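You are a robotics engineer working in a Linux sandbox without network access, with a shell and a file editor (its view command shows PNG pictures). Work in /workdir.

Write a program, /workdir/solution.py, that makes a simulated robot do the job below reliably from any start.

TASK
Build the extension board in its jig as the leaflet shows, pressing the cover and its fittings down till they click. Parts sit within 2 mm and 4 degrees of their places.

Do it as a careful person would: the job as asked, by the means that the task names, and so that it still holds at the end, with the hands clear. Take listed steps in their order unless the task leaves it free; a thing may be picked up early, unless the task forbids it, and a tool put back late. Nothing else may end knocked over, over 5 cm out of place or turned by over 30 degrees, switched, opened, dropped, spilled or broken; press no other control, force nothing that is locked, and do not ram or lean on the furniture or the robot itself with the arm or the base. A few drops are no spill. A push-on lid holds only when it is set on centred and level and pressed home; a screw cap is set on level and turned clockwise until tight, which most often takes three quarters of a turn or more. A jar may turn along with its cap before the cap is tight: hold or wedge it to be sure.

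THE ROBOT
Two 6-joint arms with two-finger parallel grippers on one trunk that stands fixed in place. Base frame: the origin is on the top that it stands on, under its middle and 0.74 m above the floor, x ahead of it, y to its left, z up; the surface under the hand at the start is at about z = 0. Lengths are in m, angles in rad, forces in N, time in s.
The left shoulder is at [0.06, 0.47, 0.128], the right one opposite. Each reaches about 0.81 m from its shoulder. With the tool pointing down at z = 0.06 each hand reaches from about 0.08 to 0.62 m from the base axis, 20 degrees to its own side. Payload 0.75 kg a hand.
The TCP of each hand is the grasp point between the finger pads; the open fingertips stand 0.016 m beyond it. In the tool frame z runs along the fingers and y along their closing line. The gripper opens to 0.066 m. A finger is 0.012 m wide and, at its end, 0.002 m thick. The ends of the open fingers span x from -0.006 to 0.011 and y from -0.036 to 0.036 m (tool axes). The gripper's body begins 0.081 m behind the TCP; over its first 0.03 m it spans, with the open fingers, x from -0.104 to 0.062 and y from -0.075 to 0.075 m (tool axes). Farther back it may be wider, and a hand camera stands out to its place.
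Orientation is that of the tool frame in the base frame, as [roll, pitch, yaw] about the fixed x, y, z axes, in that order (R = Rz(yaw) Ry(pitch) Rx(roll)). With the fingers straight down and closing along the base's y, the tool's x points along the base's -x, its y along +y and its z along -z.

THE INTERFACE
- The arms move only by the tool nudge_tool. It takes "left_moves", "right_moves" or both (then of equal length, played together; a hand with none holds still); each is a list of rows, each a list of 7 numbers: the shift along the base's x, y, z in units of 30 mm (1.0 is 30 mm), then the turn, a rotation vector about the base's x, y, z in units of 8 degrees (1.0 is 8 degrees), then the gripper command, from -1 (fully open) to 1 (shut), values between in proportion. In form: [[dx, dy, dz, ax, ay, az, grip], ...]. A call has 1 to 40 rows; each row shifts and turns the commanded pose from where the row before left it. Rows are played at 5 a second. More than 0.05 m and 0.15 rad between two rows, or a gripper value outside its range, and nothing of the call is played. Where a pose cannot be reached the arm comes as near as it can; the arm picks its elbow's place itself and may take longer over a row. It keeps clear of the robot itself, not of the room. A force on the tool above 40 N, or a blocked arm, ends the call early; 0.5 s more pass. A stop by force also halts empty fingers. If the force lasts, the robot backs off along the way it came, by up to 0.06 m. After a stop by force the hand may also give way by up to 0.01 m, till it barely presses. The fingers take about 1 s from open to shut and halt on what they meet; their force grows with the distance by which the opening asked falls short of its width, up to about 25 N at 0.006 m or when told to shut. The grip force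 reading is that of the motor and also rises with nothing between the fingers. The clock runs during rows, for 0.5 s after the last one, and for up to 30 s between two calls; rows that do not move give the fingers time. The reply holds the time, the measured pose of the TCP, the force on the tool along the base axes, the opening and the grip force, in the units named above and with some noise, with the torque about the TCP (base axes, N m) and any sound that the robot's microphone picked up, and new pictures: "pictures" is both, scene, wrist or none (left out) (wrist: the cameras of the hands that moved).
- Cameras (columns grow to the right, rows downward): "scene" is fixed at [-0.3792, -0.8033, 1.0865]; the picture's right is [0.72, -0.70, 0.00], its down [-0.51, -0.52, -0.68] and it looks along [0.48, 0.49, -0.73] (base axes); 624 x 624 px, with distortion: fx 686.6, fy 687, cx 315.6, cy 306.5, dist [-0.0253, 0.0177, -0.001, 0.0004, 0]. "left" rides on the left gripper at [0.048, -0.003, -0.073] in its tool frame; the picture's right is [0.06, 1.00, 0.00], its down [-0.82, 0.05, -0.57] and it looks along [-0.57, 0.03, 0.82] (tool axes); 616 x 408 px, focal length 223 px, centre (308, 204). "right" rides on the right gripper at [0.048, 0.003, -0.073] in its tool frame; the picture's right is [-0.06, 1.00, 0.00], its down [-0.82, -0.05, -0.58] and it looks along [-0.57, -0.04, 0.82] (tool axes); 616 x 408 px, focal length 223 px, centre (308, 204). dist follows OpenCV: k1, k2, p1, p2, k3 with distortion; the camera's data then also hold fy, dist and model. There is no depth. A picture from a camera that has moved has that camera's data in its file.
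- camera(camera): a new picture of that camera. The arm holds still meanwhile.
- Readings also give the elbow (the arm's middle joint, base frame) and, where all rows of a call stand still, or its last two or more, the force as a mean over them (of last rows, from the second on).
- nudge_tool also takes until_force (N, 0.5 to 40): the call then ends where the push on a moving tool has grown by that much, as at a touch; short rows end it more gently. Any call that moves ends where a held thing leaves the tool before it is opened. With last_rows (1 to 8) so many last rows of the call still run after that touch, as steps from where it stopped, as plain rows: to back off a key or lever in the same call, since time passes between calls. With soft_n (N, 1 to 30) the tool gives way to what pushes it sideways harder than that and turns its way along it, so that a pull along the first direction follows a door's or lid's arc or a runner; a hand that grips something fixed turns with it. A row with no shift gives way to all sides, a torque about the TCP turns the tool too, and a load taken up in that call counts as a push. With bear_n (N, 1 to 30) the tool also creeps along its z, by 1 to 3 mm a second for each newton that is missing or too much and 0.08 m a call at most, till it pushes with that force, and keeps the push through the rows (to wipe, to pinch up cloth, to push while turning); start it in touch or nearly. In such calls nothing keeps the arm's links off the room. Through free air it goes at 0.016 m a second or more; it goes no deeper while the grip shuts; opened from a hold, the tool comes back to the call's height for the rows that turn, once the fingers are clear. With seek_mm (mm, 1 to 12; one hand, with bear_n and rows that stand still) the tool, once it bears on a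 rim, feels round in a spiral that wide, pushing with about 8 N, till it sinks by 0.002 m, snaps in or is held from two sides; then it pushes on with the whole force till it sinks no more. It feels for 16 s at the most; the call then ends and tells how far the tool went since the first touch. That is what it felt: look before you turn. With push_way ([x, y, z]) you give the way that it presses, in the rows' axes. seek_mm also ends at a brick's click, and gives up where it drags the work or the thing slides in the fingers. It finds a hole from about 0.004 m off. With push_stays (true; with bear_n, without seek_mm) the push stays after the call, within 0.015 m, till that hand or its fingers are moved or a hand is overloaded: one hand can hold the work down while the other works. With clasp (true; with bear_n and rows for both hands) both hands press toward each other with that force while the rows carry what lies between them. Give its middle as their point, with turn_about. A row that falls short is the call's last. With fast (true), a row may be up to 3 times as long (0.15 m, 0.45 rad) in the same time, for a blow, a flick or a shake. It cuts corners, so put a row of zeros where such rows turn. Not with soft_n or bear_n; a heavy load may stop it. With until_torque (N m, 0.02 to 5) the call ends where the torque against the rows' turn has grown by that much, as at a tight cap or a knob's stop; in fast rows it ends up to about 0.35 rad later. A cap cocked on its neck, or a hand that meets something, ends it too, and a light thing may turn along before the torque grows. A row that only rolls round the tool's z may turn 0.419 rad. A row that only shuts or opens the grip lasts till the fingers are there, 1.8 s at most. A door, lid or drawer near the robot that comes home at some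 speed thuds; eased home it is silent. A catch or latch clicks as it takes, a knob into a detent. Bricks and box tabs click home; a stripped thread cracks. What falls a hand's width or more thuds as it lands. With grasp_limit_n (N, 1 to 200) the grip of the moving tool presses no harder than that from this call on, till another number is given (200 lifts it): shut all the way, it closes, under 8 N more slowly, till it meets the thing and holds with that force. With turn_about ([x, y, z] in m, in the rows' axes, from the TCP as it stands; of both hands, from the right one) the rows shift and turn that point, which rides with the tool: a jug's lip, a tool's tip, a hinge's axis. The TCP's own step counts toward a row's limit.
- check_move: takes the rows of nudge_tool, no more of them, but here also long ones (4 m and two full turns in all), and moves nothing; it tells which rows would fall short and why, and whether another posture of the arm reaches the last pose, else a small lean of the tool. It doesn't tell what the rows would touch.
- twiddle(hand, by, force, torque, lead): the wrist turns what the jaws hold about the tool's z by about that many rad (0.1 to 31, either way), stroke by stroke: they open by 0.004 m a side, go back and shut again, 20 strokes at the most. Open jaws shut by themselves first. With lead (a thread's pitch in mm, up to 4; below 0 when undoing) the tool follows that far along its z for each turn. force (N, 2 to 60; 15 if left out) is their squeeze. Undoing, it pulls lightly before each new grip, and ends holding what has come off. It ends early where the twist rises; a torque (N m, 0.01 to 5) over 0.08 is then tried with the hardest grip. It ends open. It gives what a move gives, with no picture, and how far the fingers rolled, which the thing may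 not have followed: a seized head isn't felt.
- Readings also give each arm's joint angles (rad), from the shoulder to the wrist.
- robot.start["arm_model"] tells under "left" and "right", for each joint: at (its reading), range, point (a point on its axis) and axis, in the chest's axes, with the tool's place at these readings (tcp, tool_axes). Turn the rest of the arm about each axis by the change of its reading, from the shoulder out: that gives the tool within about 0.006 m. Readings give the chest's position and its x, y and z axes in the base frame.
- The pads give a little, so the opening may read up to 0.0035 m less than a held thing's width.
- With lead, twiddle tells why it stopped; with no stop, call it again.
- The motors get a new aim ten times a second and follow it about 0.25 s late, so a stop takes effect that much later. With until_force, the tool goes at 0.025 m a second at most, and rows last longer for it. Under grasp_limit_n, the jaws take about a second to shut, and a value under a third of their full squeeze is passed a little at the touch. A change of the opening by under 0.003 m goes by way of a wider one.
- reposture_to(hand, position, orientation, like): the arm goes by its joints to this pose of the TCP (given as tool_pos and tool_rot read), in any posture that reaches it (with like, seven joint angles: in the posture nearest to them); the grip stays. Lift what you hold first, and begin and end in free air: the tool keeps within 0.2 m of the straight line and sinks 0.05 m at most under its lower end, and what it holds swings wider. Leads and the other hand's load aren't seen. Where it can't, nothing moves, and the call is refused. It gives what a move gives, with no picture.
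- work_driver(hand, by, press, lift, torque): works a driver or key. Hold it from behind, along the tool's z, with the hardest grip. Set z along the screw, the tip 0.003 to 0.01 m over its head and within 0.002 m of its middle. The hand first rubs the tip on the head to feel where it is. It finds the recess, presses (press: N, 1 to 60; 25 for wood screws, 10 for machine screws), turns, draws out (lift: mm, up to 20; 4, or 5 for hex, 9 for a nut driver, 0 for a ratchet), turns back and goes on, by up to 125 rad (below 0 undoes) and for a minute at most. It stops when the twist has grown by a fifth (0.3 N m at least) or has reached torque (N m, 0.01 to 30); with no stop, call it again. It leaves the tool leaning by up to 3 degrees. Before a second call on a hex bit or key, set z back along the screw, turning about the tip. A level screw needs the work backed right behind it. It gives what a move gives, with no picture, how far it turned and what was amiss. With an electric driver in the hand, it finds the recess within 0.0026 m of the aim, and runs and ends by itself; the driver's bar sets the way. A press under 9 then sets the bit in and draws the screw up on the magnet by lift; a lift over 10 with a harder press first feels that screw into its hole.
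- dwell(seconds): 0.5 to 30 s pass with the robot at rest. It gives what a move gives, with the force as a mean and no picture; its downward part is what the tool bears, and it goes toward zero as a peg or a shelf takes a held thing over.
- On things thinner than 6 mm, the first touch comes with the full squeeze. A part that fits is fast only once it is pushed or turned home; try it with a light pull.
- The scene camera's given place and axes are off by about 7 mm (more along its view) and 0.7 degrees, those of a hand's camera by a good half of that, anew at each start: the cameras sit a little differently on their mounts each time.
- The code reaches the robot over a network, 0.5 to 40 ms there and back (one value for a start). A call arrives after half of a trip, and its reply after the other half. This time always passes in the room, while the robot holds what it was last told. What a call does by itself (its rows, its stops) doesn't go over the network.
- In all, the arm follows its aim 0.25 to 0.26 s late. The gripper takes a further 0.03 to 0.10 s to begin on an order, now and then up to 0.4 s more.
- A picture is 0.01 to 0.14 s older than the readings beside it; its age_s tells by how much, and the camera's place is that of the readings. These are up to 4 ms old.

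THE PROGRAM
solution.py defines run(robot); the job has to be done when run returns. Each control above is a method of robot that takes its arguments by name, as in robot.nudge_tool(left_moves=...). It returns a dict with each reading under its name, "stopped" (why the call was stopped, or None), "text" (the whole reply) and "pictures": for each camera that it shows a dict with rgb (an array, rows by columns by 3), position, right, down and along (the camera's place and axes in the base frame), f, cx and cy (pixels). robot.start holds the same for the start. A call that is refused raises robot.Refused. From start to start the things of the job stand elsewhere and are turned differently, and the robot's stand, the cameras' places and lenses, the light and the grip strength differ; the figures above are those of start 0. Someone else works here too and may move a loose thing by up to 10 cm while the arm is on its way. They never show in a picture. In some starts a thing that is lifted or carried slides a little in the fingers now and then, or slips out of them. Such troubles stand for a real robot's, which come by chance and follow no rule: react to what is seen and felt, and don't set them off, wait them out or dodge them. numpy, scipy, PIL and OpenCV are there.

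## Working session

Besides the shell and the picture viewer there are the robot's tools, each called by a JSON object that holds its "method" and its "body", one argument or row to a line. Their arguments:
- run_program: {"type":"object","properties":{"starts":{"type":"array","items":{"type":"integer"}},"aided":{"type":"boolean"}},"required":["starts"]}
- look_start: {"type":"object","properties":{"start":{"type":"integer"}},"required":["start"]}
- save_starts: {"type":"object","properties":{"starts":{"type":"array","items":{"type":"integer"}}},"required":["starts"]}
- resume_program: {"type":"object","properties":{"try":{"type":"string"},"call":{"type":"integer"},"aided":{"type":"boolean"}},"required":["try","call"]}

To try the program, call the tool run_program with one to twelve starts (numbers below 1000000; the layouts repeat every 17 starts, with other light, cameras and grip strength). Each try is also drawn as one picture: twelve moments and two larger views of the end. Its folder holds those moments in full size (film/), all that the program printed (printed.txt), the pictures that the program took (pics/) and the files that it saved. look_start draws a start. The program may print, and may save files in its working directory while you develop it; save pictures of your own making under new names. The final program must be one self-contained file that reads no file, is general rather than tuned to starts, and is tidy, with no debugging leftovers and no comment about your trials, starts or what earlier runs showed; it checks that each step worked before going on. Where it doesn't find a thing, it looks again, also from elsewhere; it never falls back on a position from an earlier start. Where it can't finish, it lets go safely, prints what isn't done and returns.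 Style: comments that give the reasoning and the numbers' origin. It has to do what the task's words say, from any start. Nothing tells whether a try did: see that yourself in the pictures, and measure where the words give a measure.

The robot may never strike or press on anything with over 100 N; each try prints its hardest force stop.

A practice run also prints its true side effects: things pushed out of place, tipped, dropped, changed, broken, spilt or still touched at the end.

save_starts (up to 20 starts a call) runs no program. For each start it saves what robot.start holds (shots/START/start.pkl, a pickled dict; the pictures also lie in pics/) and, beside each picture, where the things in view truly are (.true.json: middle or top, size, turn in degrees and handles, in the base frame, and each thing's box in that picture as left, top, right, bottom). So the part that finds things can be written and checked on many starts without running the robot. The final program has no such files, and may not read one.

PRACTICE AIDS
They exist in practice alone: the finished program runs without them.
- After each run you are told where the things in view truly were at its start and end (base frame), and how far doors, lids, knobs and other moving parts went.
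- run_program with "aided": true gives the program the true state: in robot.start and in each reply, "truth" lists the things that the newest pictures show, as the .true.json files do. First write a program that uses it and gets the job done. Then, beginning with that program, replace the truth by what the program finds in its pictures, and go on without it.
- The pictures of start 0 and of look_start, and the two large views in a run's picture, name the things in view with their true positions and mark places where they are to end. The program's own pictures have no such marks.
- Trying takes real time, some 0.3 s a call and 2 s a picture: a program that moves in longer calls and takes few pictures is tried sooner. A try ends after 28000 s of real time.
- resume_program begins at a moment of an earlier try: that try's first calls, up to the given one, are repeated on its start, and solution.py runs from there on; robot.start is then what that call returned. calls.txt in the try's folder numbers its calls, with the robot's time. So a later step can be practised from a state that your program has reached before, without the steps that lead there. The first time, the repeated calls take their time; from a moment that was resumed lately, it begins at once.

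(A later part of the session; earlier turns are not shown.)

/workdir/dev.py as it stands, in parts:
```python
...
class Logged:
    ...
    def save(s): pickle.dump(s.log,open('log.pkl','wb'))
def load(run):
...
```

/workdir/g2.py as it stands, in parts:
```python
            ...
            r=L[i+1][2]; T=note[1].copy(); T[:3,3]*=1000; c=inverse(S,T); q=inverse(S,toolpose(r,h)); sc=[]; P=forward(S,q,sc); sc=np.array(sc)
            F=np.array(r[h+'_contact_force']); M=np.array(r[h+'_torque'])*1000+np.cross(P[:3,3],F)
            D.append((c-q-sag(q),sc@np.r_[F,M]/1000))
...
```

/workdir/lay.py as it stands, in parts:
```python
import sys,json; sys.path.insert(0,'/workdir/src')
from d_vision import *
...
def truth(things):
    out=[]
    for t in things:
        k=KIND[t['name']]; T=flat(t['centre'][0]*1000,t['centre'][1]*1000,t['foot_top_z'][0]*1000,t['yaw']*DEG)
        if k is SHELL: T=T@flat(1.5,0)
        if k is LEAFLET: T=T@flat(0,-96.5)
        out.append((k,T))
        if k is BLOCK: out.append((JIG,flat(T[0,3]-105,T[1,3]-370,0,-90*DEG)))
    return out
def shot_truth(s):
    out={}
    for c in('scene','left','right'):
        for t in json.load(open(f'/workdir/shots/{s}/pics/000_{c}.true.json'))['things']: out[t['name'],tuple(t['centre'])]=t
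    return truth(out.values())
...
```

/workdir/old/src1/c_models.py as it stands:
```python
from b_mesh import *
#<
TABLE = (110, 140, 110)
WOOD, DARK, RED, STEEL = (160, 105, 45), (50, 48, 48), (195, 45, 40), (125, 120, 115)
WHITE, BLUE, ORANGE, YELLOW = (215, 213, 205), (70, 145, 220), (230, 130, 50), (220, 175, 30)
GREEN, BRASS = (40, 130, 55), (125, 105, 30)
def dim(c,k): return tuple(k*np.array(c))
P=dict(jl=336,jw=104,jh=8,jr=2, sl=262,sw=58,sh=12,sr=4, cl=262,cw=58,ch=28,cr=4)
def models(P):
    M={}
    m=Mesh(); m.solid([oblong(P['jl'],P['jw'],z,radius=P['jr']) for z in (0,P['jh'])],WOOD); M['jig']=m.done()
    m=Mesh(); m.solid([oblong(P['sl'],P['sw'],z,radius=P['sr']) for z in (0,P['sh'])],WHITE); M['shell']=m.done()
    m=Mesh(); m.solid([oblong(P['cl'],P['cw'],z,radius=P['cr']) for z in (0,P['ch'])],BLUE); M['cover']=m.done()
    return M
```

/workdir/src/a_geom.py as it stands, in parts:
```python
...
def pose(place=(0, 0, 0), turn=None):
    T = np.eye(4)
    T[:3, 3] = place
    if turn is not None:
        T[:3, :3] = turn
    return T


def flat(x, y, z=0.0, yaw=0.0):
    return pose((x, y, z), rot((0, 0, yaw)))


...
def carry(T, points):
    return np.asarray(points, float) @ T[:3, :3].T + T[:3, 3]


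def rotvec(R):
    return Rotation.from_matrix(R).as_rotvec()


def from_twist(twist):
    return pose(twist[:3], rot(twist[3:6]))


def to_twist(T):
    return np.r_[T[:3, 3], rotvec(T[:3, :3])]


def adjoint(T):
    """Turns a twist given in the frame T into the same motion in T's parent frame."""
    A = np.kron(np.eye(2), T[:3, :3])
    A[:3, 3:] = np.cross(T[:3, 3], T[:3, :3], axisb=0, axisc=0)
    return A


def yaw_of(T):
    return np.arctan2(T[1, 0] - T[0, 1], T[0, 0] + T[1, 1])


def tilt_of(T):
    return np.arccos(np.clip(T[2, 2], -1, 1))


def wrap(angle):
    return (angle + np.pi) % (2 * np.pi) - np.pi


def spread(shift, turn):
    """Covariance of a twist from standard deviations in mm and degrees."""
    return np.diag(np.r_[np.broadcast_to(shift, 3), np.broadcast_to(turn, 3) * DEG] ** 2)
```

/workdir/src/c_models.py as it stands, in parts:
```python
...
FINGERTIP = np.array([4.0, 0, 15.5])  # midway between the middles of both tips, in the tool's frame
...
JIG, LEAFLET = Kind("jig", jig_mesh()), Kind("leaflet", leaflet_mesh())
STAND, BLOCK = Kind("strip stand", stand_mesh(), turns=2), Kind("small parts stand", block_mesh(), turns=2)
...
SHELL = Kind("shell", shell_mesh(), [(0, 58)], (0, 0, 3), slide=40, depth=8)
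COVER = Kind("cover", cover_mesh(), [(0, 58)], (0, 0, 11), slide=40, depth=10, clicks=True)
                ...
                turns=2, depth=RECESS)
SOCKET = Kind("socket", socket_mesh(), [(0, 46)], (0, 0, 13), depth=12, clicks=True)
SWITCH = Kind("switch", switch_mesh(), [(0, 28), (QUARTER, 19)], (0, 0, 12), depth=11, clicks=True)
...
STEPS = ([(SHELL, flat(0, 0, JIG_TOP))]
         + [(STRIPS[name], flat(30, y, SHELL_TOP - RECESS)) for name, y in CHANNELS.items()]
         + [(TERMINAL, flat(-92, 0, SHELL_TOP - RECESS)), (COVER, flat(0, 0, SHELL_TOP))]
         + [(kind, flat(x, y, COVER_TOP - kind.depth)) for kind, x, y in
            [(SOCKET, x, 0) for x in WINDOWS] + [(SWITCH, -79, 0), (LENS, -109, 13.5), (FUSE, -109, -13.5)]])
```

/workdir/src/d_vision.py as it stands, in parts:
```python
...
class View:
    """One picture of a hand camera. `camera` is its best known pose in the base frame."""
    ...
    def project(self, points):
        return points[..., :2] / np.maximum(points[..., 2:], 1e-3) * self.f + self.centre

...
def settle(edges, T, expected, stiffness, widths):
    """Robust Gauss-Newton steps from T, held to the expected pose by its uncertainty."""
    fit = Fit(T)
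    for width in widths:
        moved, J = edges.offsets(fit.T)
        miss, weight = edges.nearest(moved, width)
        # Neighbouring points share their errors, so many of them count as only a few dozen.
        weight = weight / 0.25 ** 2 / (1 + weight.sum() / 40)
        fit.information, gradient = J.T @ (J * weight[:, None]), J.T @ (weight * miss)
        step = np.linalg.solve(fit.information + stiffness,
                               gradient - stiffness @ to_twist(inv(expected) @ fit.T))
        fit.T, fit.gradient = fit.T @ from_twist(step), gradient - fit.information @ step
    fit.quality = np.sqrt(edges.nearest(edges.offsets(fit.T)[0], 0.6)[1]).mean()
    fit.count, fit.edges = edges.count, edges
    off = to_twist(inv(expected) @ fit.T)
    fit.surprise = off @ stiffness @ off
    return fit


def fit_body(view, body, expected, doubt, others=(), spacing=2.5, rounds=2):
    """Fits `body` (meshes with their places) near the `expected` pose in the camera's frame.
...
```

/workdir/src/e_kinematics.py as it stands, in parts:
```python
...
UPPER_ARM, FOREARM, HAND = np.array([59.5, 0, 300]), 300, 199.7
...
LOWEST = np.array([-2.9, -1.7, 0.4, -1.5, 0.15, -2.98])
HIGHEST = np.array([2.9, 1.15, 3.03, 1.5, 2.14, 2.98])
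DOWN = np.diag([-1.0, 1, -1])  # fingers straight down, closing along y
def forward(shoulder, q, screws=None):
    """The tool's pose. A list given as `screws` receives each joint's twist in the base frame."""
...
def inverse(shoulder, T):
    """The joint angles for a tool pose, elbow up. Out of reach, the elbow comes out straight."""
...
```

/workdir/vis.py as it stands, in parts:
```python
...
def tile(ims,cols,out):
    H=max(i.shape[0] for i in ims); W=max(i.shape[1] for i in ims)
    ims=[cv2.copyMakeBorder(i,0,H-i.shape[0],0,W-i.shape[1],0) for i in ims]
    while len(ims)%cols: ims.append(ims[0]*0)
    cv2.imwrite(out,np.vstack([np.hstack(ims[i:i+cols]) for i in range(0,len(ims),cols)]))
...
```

```bash
cd /workdir; cat > src/f_arm.py <<'E'
from e_kinematics import *
#<
# ---------------------------------------------------------------------------------------------
# One arm. Its joints are springs with friction, so each is aimed beyond its goal by its sag and by
# the play that friction leaves; what error remains is learnt from the readings as a bias.
# ---------------------------------------------------------------------------------------------

PLAY = np.array([4.0, 9, 7, 1.2, 1.2, 5]) / 1000       # rad by which a joint trails its aim
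STIFFNESS = np.array([43, 265, 227, 78, 37, 10]) * 1e3  # N mm per rad
WIDEST = 66                                             # mm between the open fingers


class Setback(Exception):
    """A step did not go as planned; the job recovers and tries that step again."""


def sag(q):
    """How far the weight of upper arm, forearm and hand turns the joints from their aim."""
    upper, fore, hand = np.sin(np.cumsum(q[[1, 2, 4]]) + [0.2, 0, 0])
    return np.array([0, 16 * upper + 9.5 * fore + 5 * hand, 10 * fore + 3 * hand, 0, 5 * hand, 0]) / 1000


def finger_body(gap):
    return [(mesh, pose(Y * side * gap / 2)) for side, mesh in FINGERS.items()]


def carriage_corners(gap, side):
    """The bracket that joins a finger to the gripper's rail, in the tool's frame."""
    outline = ((17, -38), (25.5, -47), (29, -56), (22, -66), (-24, -66), (-19, -38))
    return np.array([[x, side * (gap / 2 + y), z] for x, z in outline for y in (4.5, 32)])


class Arm:
    def __init__(self, robot, hand):
        self.robot, self.hand = robot, hand
        self.side = 1 if hand == "left" else -1
        self.shoulder = np.array([60.0, 470 * self.side, 128])
        self.offsets, self.slack, self.bias = np.zeros((3, 6))  # offsets: true angles less read ones
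        self.opening, self.held = WIDEST, None
        self.read(robot.start)
        self.aim = self.q - sag(self.q)
        picture = robot.start["pictures"][hand]
        axes = Rotation.from_matrix(np.transpose([picture[name] for name in ("right", "down", "along")]))
        self.mount = inv(self.tool) @ pose(1000 * np.array(picture["position"]), axes.as_matrix())

    def read(self, reply):
        turn = Rotation.from_euler("xyz", reply[self.hand + "_tool_rot"]).as_matrix()
        # The joint angles are read in coarse steps; the tool's pose gives them more finely.
        self.q = inverse(self.shoulder, pose(1000 * np.array(reply[self.hand + "_tool_pos"]), turn))
        self.gap = 1000 * reply[self.hand + "_finger_gap"]
        self.reply = reply

    def tool_at(self, q, screws=None):
        return forward(self.shoulder, q + self.offsets, screws)

    @property
    def tool(self):
        return self.tool_at(self.q)

    def joints(self, T):
        """The readings at which the tool truly has this pose, with the wrist's roll wrapped."""
        return wrap(inverse(self.shoulder, T) - self.offsets)

    def spare(self, T):
        """The least angle by which a joint could still turn at this pose; negative out of reach."""
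        q = self.joints(T)
        return min((q - LOWEST).min(), (HIGHEST - q).min())

    def within_reach(self, T, reach=592):
        """The pose, drawn level toward the shoulder if the wrist would be farther than `reach`."""
        wrist = T[:3, 3] - HAND * T[:3, 2] - self.shoulder
        share = np.sqrt(max(reach ** 2 - wrist[2] ** 2, 1)) / np.hypot(*wrist[:2])
        return pose(wrist * [1, 1, 0] * min(share - 1, 0)) @ T

    def play(self, aims, rest=0, picture=False):
        """Plays one row for each aim and `rest` still ones. Returns what the microphone heard."""
        rows, before = [], forward(self.shoulder, self.aim)
        grip = float(np.clip(1 - 2 * self.opening / WIDEST, -1, 1))
        for aim in list(aims) + [aims[-1] if len(aims) else self.aim] * rest:
            self.aim, after = aim, forward(self.shoulder, aim)
            turn = rotvec(after[:3, :3] @ before[:3, :3].T)
            rows.append(np.r_[(after - before)[:3, 3] / 30, turn / (8 * DEG), grip].tolist())
            before = after
        heard = ""
        for first in range(0, len(rows), 40):
            shown = "wrist" if picture and first + 40 >= len(rows) else "none"
            self.read(self.robot.nudge_tool(**{self.hand + "_moves": rows[first:first + 40]}, pictures=shown))
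            heard += self.reply["text"]
            if self.reply["stopped"]:
                # After a stop the robot aims at where it stands.
                self.aim, self.slack, self.bias = self.q - sag(self.q), np.zeros(6), np.zeros(6)
                raise Setback(f"the {self.hand} arm was stopped: {self.reply['stopped']}")
        return heard

    def aims_for(self, path):
        aims, before = [], self.q
        for q in path:
            self.slack = np.where(np.abs(q - before) > 0.001, np.sign(q - before) * PLAY, self.slack)
            aims.append(q - sag(q) + self.slack + self.bias)
            before = q
        return aims

    def follow(self, path, picture=False):
        """Moves through free air along joint angles, a row for each."""
        self.play(self.aims_for(path), 1 + picture, picture)
        self.bias = self.bias + 0.6 * (path[-1] - self.q)

    def line(self, goal, step):
        """Joint angles along the straight way to a pose, `step` mm or 4 degrees apart."""
        start = self.tool
        shift, turn = (goal - start)[:3, 3], rotvec(goal[:3, :3] @ start[:3, :3].T)
        count = int(max(np.linalg.norm(shift) / step, np.linalg.norm(turn) / (4 * DEG))) + 1
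        path = [self.joints(pose(start[:3, 3] + share * shift, rot(share * turn) @ start[:3, :3]))
                for share in np.arange(1, count + 1) / count]
        return np.unwrap([self.q] + path, axis=0)[1:]

    def move(self, goal, step=10, picture=False):
        self.follow(self.line(goal, step), picture)

    def home_in(self, goal, tolerance, point=FINGERTIP):
        """Corrects till `point` of the tool is within `tolerance` mm of where it should be."""
        for _ in range(8):
            miss = carry(goal, point) - carry(self.tool, point)
            turn = rotvec(goal[:3, :3] @ self.tool[:3, :3].T)
            if (np.hypot(*miss[:2]) < tolerance and abs(miss[2]) < tolerance + 0.3
                    and np.linalg.norm(turn) < tolerance * 0.8 * DEG):
                return
            self.move(goal)

    def pushed(self, aim, force):
        """An aim changed so that the joints' springs add a force straight down at the fingertips."""
        screws = []
        tip = carry(self.tool_at(self.q, screws), FINGERTIP)
        return aim + np.array(screws) @ np.r_[-Z, np.cross(tip, -Z)] * force / STIFFNESS

    def grip(self, opening, picture=False):
        """The fingers take a second for their whole way and may start late; a row lasts 0.2 s."""
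        rows = 2 + int(5 * abs(opening - self.opening) / WIDEST)
        self.opening = opening
        self.play([], rows, picture)

    def view(self, fingers=False):
        """The picture of the last call, less what the gripper hides (but for `fingers`, its blades)."""
        view = View(self.reply["pictures"][self.hand], self.tool @ self.mount)
        view.arm, view.q = self, self.q
        mask = np.zeros(view.hidden.shape, np.uint8)
        hulls = [carriage_corners(self.gap, side) for side in FINGERS]
        if not fingers:
            hulls += [carry(place, mesh.corners) for mesh, place in finger_body(self.gap)]
        for corners in hulls:
            uv = np.clip(view.project(carry(inv(self.mount), corners)), -3000, 3000)
            cv2.fillConvexPoly(mask, cv2.convexHull(uv.round().astype(np.int32)), 1)
        view.hidden = cv2.dilate(mask, np.ones((5, 5), np.uint8)) > 0
        return view
E
cat > src/g_calibration.py <<'E'
from f_arm import *
#<
# ---------------------------------------------------------------------------------------------
# Calibration. The hands lie degrees from where they are read, as if each joint had an offset. The
# offsets, the cameras' mounts and the jig's place are solved for together, from every sighting of
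# the fingers, of the jig and of large things that lie level on the table.
# ---------------------------------------------------------------------------------------------

OFFSET_DOUBT = np.array([25, 12, 12, 60, 15, 35]) / 1000  # rad; adds up to the stated 2 to 6 degrees
MOUNT_DOUBT = np.r_[2.5, 2.5, 4.5, np.full(3, 0.3 * DEG)]  # the stated error of a hand camera
JITTER = spread(0.35, 0.15)                                # of a camera; what offsets cannot explain


class Calibration:
    def __init__(self, arms):
        self.arms, self.mounts, self.sightings = arms, [arm.mount for arm in arms], []
        self.prior = np.r_[np.tile(np.r_[OFFSET_DOUBT, MOUNT_DOUBT], 2), 1e3, 1e3, 10] ** -2.0
        self.state, self.covariance = np.zeros(27), np.diag(1 / self.prior)

    @property
    def jig(self):
        x, y, yaw = self.state[24:]
        return flat(x, y, 0, yaw)

    def sensitivity(self, arm, q, seen, landmark):
        """The pose of a body `seen` by a camera, and the slope of its misfit with the state."""
        screws, J, first = [], np.zeros((6, 27)), 12 * self.arms.index(arm)
        J[:, first + 6:first + 12] = adjoint(inv(seen))
        if landmark == "fingers":
            return arm.mount @ seen, J
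        T = arm.tool_at(q, screws) @ arm.mount @ seen
        J[:, first:first + 6] = adjoint(inv(T)) @ np.transpose(screws)
        if landmark == "jig":
            J[:2, 24:26], J[5, 26] = -self.jig[:2, :2].T, -1
        return T, J

    def doubt(self, view, seen, landmark=None):
        """How unsure the calibration leaves a body's pose in the camera, as a twist of the body."""
        J, A = self.sensitivity(view.arm, view.q, seen, landmark)[1], adjoint(inv(seen))
        return J @ self.covariance @ J.T + A @ JITTER @ A.T

    def add(self, view, fit, landmark):
        """Takes in a fit of the "fingers", of the "jig", or of a thing on the "table"."""
        # The fit leans on its expected pose; that is taken out again, so that nothing counts twice.
        noise = np.linalg.inv(fit.information + np.linalg.inv(spread(30, 20)))
        A = adjoint(inv(fit.T))
        seen = fit.T @ from_twist(noise @ fit.gradient)
        noise += A @ JITTER @ A.T
        if landmark == "table":
            noise += spread((1e3, 1e3, 0.3), (0.2, 0.2, 1e3))
        self.sightings.append((view.arm, view.q, seen, landmark, np.linalg.inv(noise)))
        for fresh in (True, False):
            self.improve(fresh)
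        view.camera = view.arm.tool_at(view.q) @ view.arm.mount

    def improve(self, fresh):
        """A Gauss-Newton step. Outliers count less; a `fresh` sighting is given its chance first."""
        normal, pull = np.diag(self.prior), self.prior * self.state * (np.arange(27) < 24)
        for sighting in self.sightings:
            arm, q, seen, landmark, weight = sighting
            T, J = self.sensitivity(arm, q, seen, landmark)
            nominal = {"fingers": np.eye(4), "jig": self.jig, "table": flat(*T[:2, 3], 0, yaw_of(T))}
            miss = to_twist(inv(nominal[landmark]) @ T)
            if not (fresh and sighting is self.sightings[-1]):
                weight = weight / (1 + miss @ weight @ miss / 12)
            normal, pull = normal + J.T @ weight @ J, pull + J.T @ weight @ miss
        self.covariance = np.linalg.inv(normal)
        self.state -= self.covariance @ pull
        for arm, mount, values in zip(self.arms, self.mounts, self.state[:24].reshape(2, 12)):
            arm.offsets, arm.mount = values[:6].copy(), mount @ from_twist(values[6:])
E
cat > src/h_room.py <<'E'
from g_calibration import *
#<
# ---------------------------------------------------------------------------------------------
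# The room as boxes, the hand as points, and the choice of grasps and ways that keep them apart.
# ---------------------------------------------------------------------------------------------

NEAR = 20       # mm beyond which an obstacle is of no concern
CRUISE = 40     # least height of a travelling hand: over any loose part, wherever it was put


class Thing:
    """One object with its best known pose. `doubt` is the error of that, in mm and degrees."""

    def __init__(self, kind, T, doubt=(4, 3)):
        self.kind, self.T, self.doubt = kind, T, doubt
        self.seat = None  # its pose in the jig's frame, once it is built in


def box_points(low, high, spacing):
    """Points on the edges and faces of a box."""
    axes = [np.linspace(a, b, int((b - a) / spacing) + 2) for a, b in zip(low, high)]
    points = np.stack(np.meshgrid(*axes), -1).reshape(-1, 3)
    return points[((points == low) | (points == high)).any(1)]


# The gripper's rail, its two camera brackets and the wrist, within the stated outline.
GRIPPER = np.vstack([box_points(low, high, 22) for low, high in (
    ((-28, -76, -111), (28, 76, -66)), ((-104, -26, -125), (64, 26, -72)), ((-45, -45, -230), (45, 45, -125)))])


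def hand_points(gap):
    points = [GRIPPER]
    for side, (mesh, place) in zip(FINGERS, finger_body(gap)):
        root, tip = carry(place, mesh.faces[0][0][::-1]), carry(place, mesh.faces[-1][0])
        for share in (0, 0.07, 0.14, 0.22, 0.31, 0.42, 0.55, 0.75, 1):
            ring = tip + share * (root - tip)
            points += [ring, (ring + np.roll(ring, 1, 0)) / 2]
        points.append(carriage_corners(gap, side))
    return np.vstack(points)


def load_points(kind):
    return box_points(kind.mesh.low, kind.mesh.high, 14)


class Room:
    def __init__(self):
        self.things = []

    def obstacles(self, skip=()):
        """Boxes, some with rounded upright edges: (pose of the middle, half size, rounding)."""
        boxes = [(flat(0, 0, 55), (0, 0, 55), 58), (flat(-50, 0, 300), (50, 0, 300), 32)]  # the mast
        for y in (470, -470):  # each arm's base plate and column
            boxes += [(flat(40, y, 0), (0, 0, 24), 108), (flat(60, y, 0), (0, 0, 180), 72)]
        for thing in self.things:
            if thing.kind is LEAFLET:  # its leaning face and its prop, 8 mm thicker than they are
                face = thing.T @ pose(turn=rot(-X * LEAFLET_LEAN))
                boxes += [(face @ pose((0, 5, 153)), (218, 13, 161), 0),
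                          (thing.T @ pose((0, 140, 0)), (218, 61, 150), 0)]
            elif thing not in skip:
                boxes += [(thing.T @ pose((low + high) / 2), (high - low) / 2, 0)
                          for low, high in thing.kind.mesh.blocks]
        return Obstacles(boxes)


class Obstacles:
    def __init__(self, boxes):
        poses, self.halves, self.roundings = (np.array(column, float) for column in zip(*boxes))
        self.turns, self.middles = poses[:, :3, :3], poses[:, :3, 3]
        self.extents = np.einsum("bij,bj->bi", np.abs(self.turns), self.halves) + NEAR + self.roundings[:, None]

    def gaps(self, points):
        """The points' least distance from the table and from each box near them."""
        gaps, low, high = [points[:, 2].min()], points.min(0), points.max(0)
        for b in np.flatnonzero(((self.middles - self.extents < high) & (self.middles + self.extents > low)).all(1)):
            near = points[(np.abs(points - self.middles[b]) < self.extents[b]).all(1)]
            if len(near):
                out = np.abs((near - self.middles[b]) @ self.turns[b]) - self.halves[b]
                side = (np.hypot(*np.maximum(out[:, :2], 0).T) + np.minimum(out[:, :2].max(1), 0)
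                        - self.roundings[b])
                out = np.c_[side, out[:, 2]]
                gaps.append((np.hypot(*np.maximum(out, 0).T) + np.minimum(out.max(1), 0)).min())
        return np.array(gaps)

    def crowding(self, points):
        """A cost that is slight for gaps over 4 mm and grows steeply as they close."""
        return np.exp(np.minimum((2 - self.gaps(points)) / 1.2, 12)).sum()


def raised(T, height):
    return pose(Z * height) @ T


def joint_path(arm, corners):
    """Joint angles through these postures, in rows of at most 25 mm and 0.11 rad."""
    path = []
    for a, b in zip(corners, corners[1:]):
        poses = [arm.tool_at(a + share * (b - a)) for share in np.linspace(0, 1, 5)]
        steps = np.array([to_twist(inv(p) @ q) for p, q in zip(poses, poses[1:])])
        count = int(4 * max(np.linalg.norm(steps[:, :3], axis=1).max() / 25,
                            np.linalg.norm(steps[:, 3:], axis=1).max() / 0.11)) + 1
        path += [a + (b - a) * k / count for k in range(1, count + 1)]
    return path


def plan_way(arm, goal, obstacles, points):
    """The shortest of many ways to a pose that keeps `points` of the tool 15 mm off everything."""
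    start, end, random = arm.tool, arm.joints(goal), np.random.default_rng(0)

    def clearance(path):
        cloud = np.vstack([carry(arm.tool_at(q), points) for q in path])
        return min(obstacles.gaps(cloud).min(), cloud[:, 2].min() - CRUISE + 15)

    wanted = min(15, clearance([arm.q, end]) - 2)
    ways = [[arm.q, end]]
    for rise in np.arange(0, 200, 12):
        level = min(start[2, 3], goal[2, 3]) + rise
        up, down = (arm.joints(arm.within_reach(raised(T, max(level - T[2, 3], 0)))) for T in (start, goal))
        up[5] = arm.q[5] + wrap(up[5] - arm.q[5])
        ways.append([arm.q, up, down, end])
        for _ in range(12):
            # Detours, with the wrist's roll done early, late or at a spot where a long part has room.
            waist = (up[0] + down[0]) / 2 + random.uniform(-1, 1) * (abs(up[0] - down[0]) / 2 + 0.3)
            place = arm.shoulder * [1, 1, 0] + rot(Z * waist) @ [random.uniform(190, 520), 0, level]
            via = arm.joints(arm.within_reach(pose(place, DOWN)))
            rolls = [np.r_[via[:5], up[5] + share * (down[5] - up[5])]
                     for share in np.sort(np.clip(random.uniform(-0.7, 1.7, 2), 0, 1))]
            ways.append([arm.q, up, *rolls, down, end])

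    def length(corners):
        return np.linalg.norm(np.diff([arm.tool_at(q)[:3, 3] for q in corners], axis=0) * [1, 1, 2], axis=1).sum()

    best = (-np.inf, None)
    for corners in sorted(ways, key=length):
        path = joint_path(arm, corners)
        room = clearance(path)
        if room >= wanted:
            return path
        best = max(best, (room, path), key=lambda entry: entry[0])
    if best[0] < min(wanted, 3):
        raise Setback(f"the {arm.hand} arm has no clear way")
    return best[1]


class Grasp:
    """One way to hold a part: `tool` is the tool's pose in the part's frame."""

    def __init__(self, kind, turn, width, lean, slide):
        self.width, self.cost = width, (lean / (12 * DEG)) ** 2 + (slide / 35) ** 2
        tips = kind.grip_at + X * slide + Z * 5 * abs(np.sin(lean))  # a leaning tip's corner hangs lower
        self.tool = pose(tips, rot(Z * turn) @ rot(Y * lean) @ DOWN) @ pose(-FINGERTIP)


def grasps_of(kind):
    slides = np.array([0, -0.5, 0.5, -1, 1]) * kind.slide if kind.slide else [0]
    return [Grasp(kind, turn + flip, width, lean * DEG, slide) for turn, width in kind.grips
            for flip in (0, np.pi) for lean in range(-36, 37, 6) for slide in slides]


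def strain(arm, T):
    """A cost for working near a joint's end, here and 30 mm higher; infinite out of reach."""
    spare = min(arm.spare(T), arm.spare(raised(T, 30)))
    return np.inf if spare < 0.03 else 0.06 / spare


def plan_transfer(arms, thing, targets, obstacles):
    """The best (cost, arm, grasp, opening, target) to bring a thing to one of `targets`."""
    options = []
    for arm, grasp in itertools.product(arms, grasps_of(thing.kind)):
        cost = grasp.cost + strain(arm, thing.T @ grasp.tool)
        if cost < np.inf:
            options += [(cost + strain(arm, T @ grasp.tool), arm, grasp, T) for T in targets]
    best = (np.inf,)
    for cost, arm, grasp, T in sorted(options, key=lambda option: option[0]):
        if cost >= best[0]:
            break
        cost += obstacles.crowding(carry(T @ grasp.tool, hand_points(grasp.width + LET_GO)))
        for extra, penalty in ((12, 0), (7, 0.7)):
            opening = min(grasp.width + extra, WIDEST)
            total = cost + penalty + obstacles.crowding(carry(thing.T @ grasp.tool, hand_points(opening)))
            if total < best[0]:
                best = (total, arm, grasp, opening, T)
    return best


LET_GO = 6
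E
cat > p1.py <<'E'
import sys,time; sys.path.insert(0,'src')
from h_room import *
from lay import shot_truth
import pickle
class R: pass
for s in range(17):
    r=R(); r.start=pickle.load(open(f'shots/{s}/start.pkl','rb')); arms=[Arm(r,h) for h in('left','right')]
    room=Room(); room.things=[Thing(k,T) for k,T in shot_truth(s)]; jig=[t for t in room.things if t.kind is JIG][0]; out=[];t0=time.time()
    for kind,place in STEPS:
        c=[t for t in room.things if t.kind is kind and t.seat is None]
        if not c: out.append('--'); continue
        t=c[0]; b=plan_transfer(arms,t,[jig.T@place@flat(0,0,0,2*np.pi*k/kind.turns) for k in range(kind.turns)],room.obstacles([t]))
        if len(b)==1: out.append(kind.name[:3]+':inf')
        else: out.append('%s%.0f/%.0f'%(b[1].hand[0],b[0],180-tilt_of(b[2].tool)/DEG))
        t.T=jig.T@place; t.seat=place
    print(s,' '.join(out),'%.0fs'%(time.time()-t0))
E
export OMP_NUM_THREADS=1 OPENBLAS_NUM_THREADS=1; python p1.py
```

```text
0 l1/0 r0/0 r0/0 r0/0 l1/6 r0/0 r2/0 r2/0 r2/0 r2/0 l2/0 l1/0 l1/0 2s
1 l1/0 r0/0 r0/0 r0/0 l1/0 r1/0 r2/0 r2/0 r3839/24 r2/0 l2/0 l1/0 l1/0 2s
2 l1/0 r0/0 r0/0 r0/0 l1/0 r1/0 l2/6 r2/0 r2/0 r2/0 l2/0 l1/0 l1/6 3s
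3 l1/0 r0/0 r0/0 r0/0 l1/0 r0/0 r2/6 r2/0 r2/0 r2/0 l2/0 l1/0 -- 1s
4 l1/6 r0/0 r0/0 r0/0 l1/0 r0/0 r2/0 r2/0 r2/0 r2/0 l2/0 l2/6 l1/0 4s
5 l1/6 r0/0 r0/0 r0/0 l2/12 r0/0 r2/0 r2/0 r2/0 r2/0 l2/0 l1/0 l1/0 2s
6 l1/0 r0/0 r0/0 r0/0 l1/0 l0/0 r3897/30 r2/0 r2/0 r2/0 l2/0 l1/0 l1/0 2s
7 l1/0 r0/0 r0/0 r0/0 l2/12 l0/0 r2/0 r2/0 r2/0 r2/0 l2/0 l1/0 l1/0 2s
8 l2/0 r0/0 r0/0 r0/0 l1/0 l1/6 r2/6 r2/0 r2/0 r2/0 l2/0 l1/0 l1/0 2s
9 l1/0 r0/0 r0/0 r0/0 l1/0 l0/0 l3/12 r8/24 r2/0 r2/0 l2/0 l3/12 l1/0 3s
10 l1/0 r0/0 r1/0 r0/0 l1/0 l0/0 r2/6 r2/0 r2/0 r2/0 l2/0 l1/0 l1/0 2s
11 l1/0 r0/0 r0/0 r0/0 l1/0 l0/0 l2/0 r2/0 r2/0 r2/0 l2/0 l2/0 l1/0 2s
12 l1/6 r0/0 r0/0 r0/0 l1/0 r0/0 r2/0 r2/0 r2/0 r2/0 l2/0 l1/0 l1/0 2s
13 l1/0 r0/0 r0/0 r0/0 l1/0 l0/0 r2/6 r2/0 r2/0 r2/0 l2/0 l2/0 l1/0 2s
14 l1/0 r0/0 r0/0 r0/0 l1/0 l0/0 l2/0 r2/0 r2/0 r2/0 l2/0 -- l1/0 1s
15 l1/0 r0/0 r0/0 r0/0 l1/0 r0/0 r2/0 r2/0 r2/0 r2/0 l2/0 l2/0 l1/0 2s
16 l1/0 r0/0 r0/0 r0/0 l3/18 l1/6 l2/0 r8/0 r2/0 r2/0 l2/0 l1/0 l1/0 2s
```

```bash
cd /workdir; sed -i 's/SOCKET = Kind("socket", socket_mesh(), \[(0, 46)\]/SOCKET = Kind("socket", socket_mesh(), [(0, 46), (QUARTER, 40)]/' src/c_models.py
cat > j1.py <<'E'
import sys,re; sys.path.insert(0,'/workdir/src'); sys.path.insert(0,'/workdir')
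from h_room import *
from dev import Logged
from lay import truth
np.set_printoptions(precision=1,suppress=True,linewidth=200)
def tw(T): return to_twist(T)*[1,1,1,57.3,57.3,57.3]
class Job:
    def __init__(s,robot):
        s.robot=robot; s.arms=[Arm(robot,h) for h in('left','right')]; s.cal=Calibration(s.arms); s.room=Room()
    def scene(s,view,skip=()):
        C=inv(view.camera); out=[(t.kind.mesh,C@t.T) for t in s.room.things if t not in skip]
        return out
    def fingers(s,arm):
        view=arm.view(True); seen=inv(arm.mount)
        fit=fit_body(view,finger_body(arm.gap),seen,2*s.cal.doubt(view,seen,'fingers'))
        if fit.quality>.45: s.cal.add(view,fit,'fingers')
        print('fing %.2f'%fit.quality,end=' ')
    def sync(s,arm):
        if arm.held: arm.held[0].T=arm.tool@arm.held[1]
    def register(s,view):
        s.sync(view.arm)
        built=[t for t in s.room.things if t.seat is not None]; seen=inv(view.camera)@s.cal.jig
        fit=fit_body(view,[(t.kind.mesh,t.seat) for t in built],seen,2*s.cal.doubt(view,seen,'jig'),s.scene(view,built))
        T=s.cal.jig
        if fit.quality>.3 and fit.count>40:
            s.cal.add(view,fit,'jig'); T=view.camera@fit.T
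        print('   reg %.2f %d %.0f'%(fit.quality,fit.count,getattr(fit,'surprise',0)),tw(inv(s.cal.jig)@T))
        for t in built: t.T=T@t.seat
        s.sync(view.arm)
    def measure(s,view,t,shift,turn):
        seen=inv(view.camera)@t.T
        fit=fit_body(view,t.kind.body,seen,2*s.cal.doubt(view,seen)+spread((shift,shift,.1),(.1,.1,turn)),s.scene(view,[t]))
        if fit.quality>.4 and t.kind in(SHELL,COVER,STAND,SOCKET,BLOCK) and fit.count>40: s.cal.add(view,fit,'table')
        T=view.camera@fit.T
        print('   meas',t.kind.name,'%.2f %d'%(fit.quality,fit.count),tw(inv(t.T)@T))
        if fit.quality>.2: t.T=flat(*T[:2,3],t.T[2,3],yaw_of(T))
        return T
    def inhand(s,view):
        arm=view.arm; t,H=arm.held; seen=inv(arm.mount)@H
        A=adjoint(inv(H)@pose(FINGERTIP))
        fit=fit_body(view,t.kind.body,seen,A@spread((1,.5,.7),(.7,1.5,.7))@A.T,s.scene(view,[t]))
        H2=arm.mount@fit.T
        print('   hand %.2f %d'%(fit.quality,fit.count),tw(inv(H)@H2),'gap %.1f'%arm.gap)
        if fit.quality>.25: arm.held=(t,H2)
        s.sync(arm)
    def travel(s,arm,goal,picture=False):
        pts=hand_points(arm.gap if arm.held else max(arm.gap,arm.opening)); skip=[]
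        if arm.held: pts=np.vstack([pts,carry(arm.held[1],load_points(arm.held[0].kind))]); skip=[arm.held[0]]
        arm.follow(plan_way(arm,arm.within_reach(goal),s.room.obstacles(skip),pts),picture)
    def park(s,arm):
        s.travel(arm,pose((300,480*arm.side,150),DOWN))
    def say(s,text):
        return [l for l in text.split('\n') if not re.match('(left|right|chest|time)',l) and 'pic' not in l]
    def step(s,kind,place):
        jig=s.room.things[0]
        t=[t for t in s.room.things if t.kind is kind and t.seat is None][0]
        turns=[flat(0,0,0,2*np.pi*k/kind.turns) for k in range(kind.turns)]
        targets=[jig.T@place@k for k in turns]
        cost,arm,grasp,opening,T=plan_transfer(s.arms,t,targets,s.room.obstacles([t]))
        place=place@turns[[x is T for x in targets].index(True)]
        print('==',kind.name,arm.hand,'cost %.1f'%cost,opening,'t=%.0f'%arm.reply['time'])
        s.robot.note=lambda:(kind.name,s.phase,[(x.kind.name,x.T.copy()) for x in s.room.things],[(a.offsets,a.mount,a.held and a.held[1]) for a in s.arms])
        s.phase='pick'
        if s.active not in(None,arm): s.park(s.active)
        s.active=arm; arm.opening=opening
        above=kind.top-kind.grip_at[2]
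        s.travel(arm,raised(t.T@grasp.tool,above+50),True); s.measure(arm.view(),t,4,3)
        arm.move(arm.within_reach(raised(t.T@grasp.tool,above+8)),picture=True); T=s.measure(arm.view(),t,1,1)
        arm.home_in(raised(t.T@grasp.tool,above+3),1)
        arm.move(raised(t.T@grasp.tool,2),5); arm.home_in(t.T@grasp.tool,.7)
        H=inv(arm.tool)@t.T; print('   at grasp',tw(H@grasp.tool))
        s.phase='close'
        arm.grip(0); H=inv(arm.tool)@t.T
        arm.held=(t,H); print('   closed',tw(H@grasp.tool),arm.gap,arm.reply[arm.hand+'_grasp_force'])
        s.phase='lift'
        arm.move(arm.within_reach(raised(arm.tool,35)),picture=True); s.inhand(arm.view())
        goal=lambda h:raised(jig.T@place,h)@inv(arm.held[1])
        s.phase='hover'
        s.travel(arm,goal(kind.depth+25),True); v=arm.view(); s.inhand(v); s.register(v)
        s.phase='near'
        arm.move(goal(kind.depth+4),picture=True); v=arm.view(); s.inhand(v); s.register(v)
        def err(): return tw(inv(jig.T@place)@arm.tool@arm.held[1])
        arm.home_in(goal(kind.depth+2),.5,arm.held[1][:3,3]); print('   over',err())
        s.phase='insert'
        for h in(kind.depth-3,0):
            heard=arm.play(arm.aims_for(arm.line(goal(h),2)),1); print('   in',err(),s.say(heard))
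        base=arm.aim
        for F in (4,8,12,16,20) if kind.clicks else (4,):
            heard=arm.play([arm.pushed(base,F)],2); print('   F',F,err(),arm.reply[arm.hand+'_contact_force'],s.say(heard))
            if 'click' in heard: break
        arm.play([arm.pushed(base,2),base],2,True); v=arm.view(); s.inhand(v); s.register(v); print('   rest',err())
        s.phase='open'
        arm.opening=arm.gap; arm.grip(min(grasp.width+LET_GO,WIDEST)); arm.held=None; t.seat=place; t.T=jig.T@place
        s.phase='leave'
        arm.move(arm.within_reach(raised(arm.tool,40)),picture=True); v=arm.view(); s.register(v)
        seen=inv(v.camera)@t.T; fit=fit_body(v,kind.body,seen,spread(1.5,1.5),s.scene(v,[t])); print('   seat %.2f'%fit.quality,tw(inv(seen)@fit.T),
          [(x['centre'],x['yaw'],x['tilt'],x['foot_top_z']) for x in arm.reply['truth'] if np.linalg.norm(np.array(x['centre'][:2])*1000-t.T[:2,3])<6 and kind.name.split()[-1] in x['name']])
    def run(s):
        from lay import shot_truth; import os
        items=shot_truth(int(os.getcwd().split('start')[-1])%17); items.sort(key=lambda i:i[0] is not JIG)
        s.room.things=[Thing(k,T) for k,T in items]; jig=s.room.things[0]; jig.seat=np.eye(4)
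        s.cal.state[24:]=*jig.T[:2,3],yaw_of(jig.T); s.cal.covariance[24:,24:]=np.diag([4,4,.001]); s.active=None
        for arm in s.arms:
            s.fingers(arm)
            for g in(40,14): arm.grip(g,True); s.fingers(arm)
            arm.opening=66; print()
        for arm in s.arms: s.park(arm)
        for arm in s.arms:
            for dy,z,yaw in((200,160,90),(120,130,45),(100,110,130)):
                s.travel(arm,pose(jig.T[:3,3]+[0,dy*arm.side,z],rot(-Z*yaw*DEG*arm.side)@DOWN),True); s.register(arm.view())
            s.park(arm); print(arm.offsets*1000)
        for kind,place in STEPS:
            if any(t.kind is kind and t.seat is None for t in s.room.things): s.step(kind,place)
        s.park(s.active)
def run(robot):
    robot=Logged(robot)
    try: Job(robot).run()
    finally: robot.save()
E
cat > solution.py <<'E'
import sys; sys.path.insert(0,'/workdir')
from j1 import run
E
```

```text
(no output)
```

{"method": "run_program", "body": {
  "starts": [0],
  "aided": true
}}

```text
start 0: the program ran to its end; ended at 613 s after 351 calls; force stops 0; side effects: none; picture: runs/009_start0/film.png
truly, at the start (base frame, m): white lower shell middle [0.281, 0.282, 0.011], turned -90.0 degrees; red contact strip middle [0.29, -0.361, 0.017], turned -87.0 degrees; green contact strip middle [0.323, -0.359, 0.017], turned -87.0 degrees; black contact strip middle [0.214, -0.405, 0.012], turned -87.0 degrees; terminal block middle [0.113, 0.043, 0.01], turned 57.0 degrees; blue cover middle [0.371, -0.031, 0.014], turned 99.0 degrees; socket insert middle [0.413, -0.527, 0.01], turned 1.0 degrees; socket insert middle [0.033, -0.188, 0.01], turned 9.0 degrees; socket insert middle [0.436, -0.344, 0.01], turned -104.0 degrees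; socket insert middle [0.568, -0.358, 0.01], turned -127.0 degrees; switch module middle [0.214, 0.3, 0.011], turned -31.0 degrees; fuse holder middle [0.408, 0.237, 0.011], turned 43.0 degrees; pilot lens middle [0.401, 0.491, 0.01], turned -99.0 degrees; strip stand middle [0.29, -0.361, 0.006], turned -87.0 degrees; leaflet middle [0.565, -0.043, 0.133], turned -90.0 degrees; small parts stand middle [0.355, 0.345, 0.007], turned -90.0 degrees
truly, at the end (base frame, m): white lower shell middle [0.25, -0.024, 0.021], turned -90.0 degrees; blue cover middle [0.25, -0.026, 0.036], turned -90.0 degrees; socket insert middle [0.25, 0.013, 0.049], turned -90.0 degrees; socket insert middle [0.25, -0.033, 0.05], turned -90.0 degrees; socket insert middle [0.25, -0.079, 0.05], turned -90.0 degrees; socket insert middle [0.25, -0.125, 0.05], turned -90.0 degrees; switch module middle [0.249, 0.054, 0.052], turned -90.0 degrees; fuse holder middle [0.236, 0.084, 0.052], turned 147.0 degrees; pilot lens middle [0.263, 0.083, 0.053], turned -33.0 degrees; strip stand middle [0.29, -0.361, 0.006], turned -87.0 degrees; small parts stand middle [0.355, 0.345, 0.007], turned -90.0 degrees; white tray middle [0.185, 0.87, 0.013], turned -90.0 degrees
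0, 3, [0.04, 0.063])]
== pilot lens left cost 1.4 24 t=523
   meas pilot lens 0.49 45 [ 4.3  0.6 -0.4  0.1 -0.   2.9]
   meas pilot lens 0.28 63 [-1.  -0.2  0.5  0.   0.1  0.1]
   at grasp [-0.6 -0.2 -0.9  0.   0.1  0.3]
   closed [-0.9 -0.2 -1.1  0.   0.1  0.3] 11.0 24.9
   hand 0.32 39 [-0.3  1.   0.6  5.5  0.1 -0.1] gap 11.0
   hand 0.22 39 [ 0.  -0.5 -0.1 -0.6 -0.2 -0. ] gap 11.0
   reg 0.48 450 1 [ 0.1 -0.1  0.3 -0.1 -0.1  0. ]
   hand 0.29 39 [ 0.3 -1.   1.  -4.1  0.2 -0. ] gap 11.0
   reg 0.47 450 3 [ 0.1 -0.1  0.7  0.  -0.1 -0. ]
   over [ 0.  -0.2 11.2 -0.   0.2 -0.2]
   in [-0.2  0.7  7.2 -0.   0.1 -0.1] []
   in [ 0.1  0.4  2.7 -0.1  0.1  0.1] []
   F 4 [ 0.1  0.4  2.6 -0.2 -0.   0.1] [0.4, 0.4, 13.6] []
   F 8 [ 0.1  0.5  2.6 -0.3 -0.2  0.4] [1.2, -2.0, 17.5] []
   F 12 [ 0.1  0.5  2.6 -0.3 -0.2  0.4] [-0.6, -0.8, 20.0] []
   F 16 [ 0.1  0.5  2.6 -0.3 -0.2  0.4] [0.6, -1.6, 23.3] []
   F 20 [ 0.1  0.6  2.5 -0.3 -0.2  0.4] [-0.3, -0.2, 25.5] []
   hand 0.27 31 [ 0.2 -0.3  0.  -0.5  0.2 -0. ] gap 11.0
   reg 0.45 450 2 [ 0.  -0.1  0.6  0.  -0.1 -0. ]
   rest [ 0.4  0.1  2.8 -0.9  0.   0.4]
   reg 0.50 450 1 [-0.1 -0.1  0.2 -0.1 -0.  -0. ]
   seat 0.48 [0.2 1.2 0.6 1.4 0.1 0. ] [([0.263, 0.084, 0.053], -33.0, 0, [0.042, 0.063])]
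== fuse holder left cost 1.0 26 t=566
   meas fuse holder 0.62 47 [-3.9  0.5 -0.3 -0.   0.2  2.9]
   meas fuse holder 0.60 65 [ 0.7  0.  -0.2  0.1 -0.   0.1]
   at grasp [ 0.2 -0.5  0.1  0.  -0.2 -0.1]
   closed [ 0.3  0.1 -0.2 -0.3 -0.2 -0.1] 13.0 24.9
   hand 0.55 39 [ 0.8  0.3  0.6  1.7 -3.1  0. ] gap 13.0
   hand 0.56 39 [-0.1 -0.1  0.4  0.6 -0.6 -0. ] gap 13.0
   reg 0.57 450 7 [-0.3  0.4  0.5 -0.1 -0.2  0.1]
   hand 0.37 38 [-0.   0.1  0.1  0.2 -0.1 -0. ] gap 13.0
   reg 0.54 450 8 [-0.1  0.8  0.7 -0.2 -0.1  0.1]
   over [-0.1 -0.1 11.9  0.2  0.1  0.1]
   in [-0.2  0.3  7.5  0.2  0.1  0. ] []
   in [-0.2  0.2  1.9  0.1  0.3  0. ] []
   F 4 [-0.   0.3  1.2  0.1  0.4  0. ] [1.3, -2.1, 9.6] []
   F 8 [ 0.   0.2  1.  -0.1  0.4 -0.1] [0.2, 2.0, 12.2] []
   F 12 [ 0.   0.2  0.8 -0.1  0.4 -0.1] [1.1, -0.9, 16.5] []
   F 16 [ 0.   0.2  0.8 -0.1  0.4 -0.1] [3.3, -3.5, 20.3] []
   F 20 [ 0.2  0.1  0.7 -0.1  0.4 -0.1] [0.3, 0.6, 20.8] []
   hand 0.45 32 [ 0.2  0.1 -0.1  0.2 -0.2 -0.1] gap 13.0
   reg 0.49 450 8 [ 0.1  1.1  0.9  0.3 -0.   0.3]
   rest [ 0.2  0.   0.5  0.4 -0.2 -0.2]
   reg 0.55 450 11 [ 0.2  0.1  0.9 -0.3  0.2  0.1]
   seat 0.56 [ 0.5  0.4 -2.4 -0.1  0.8  0.4] [([0.236, 0.084, 0.052], 147.0, 0, [0.041, 0.062])]
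```

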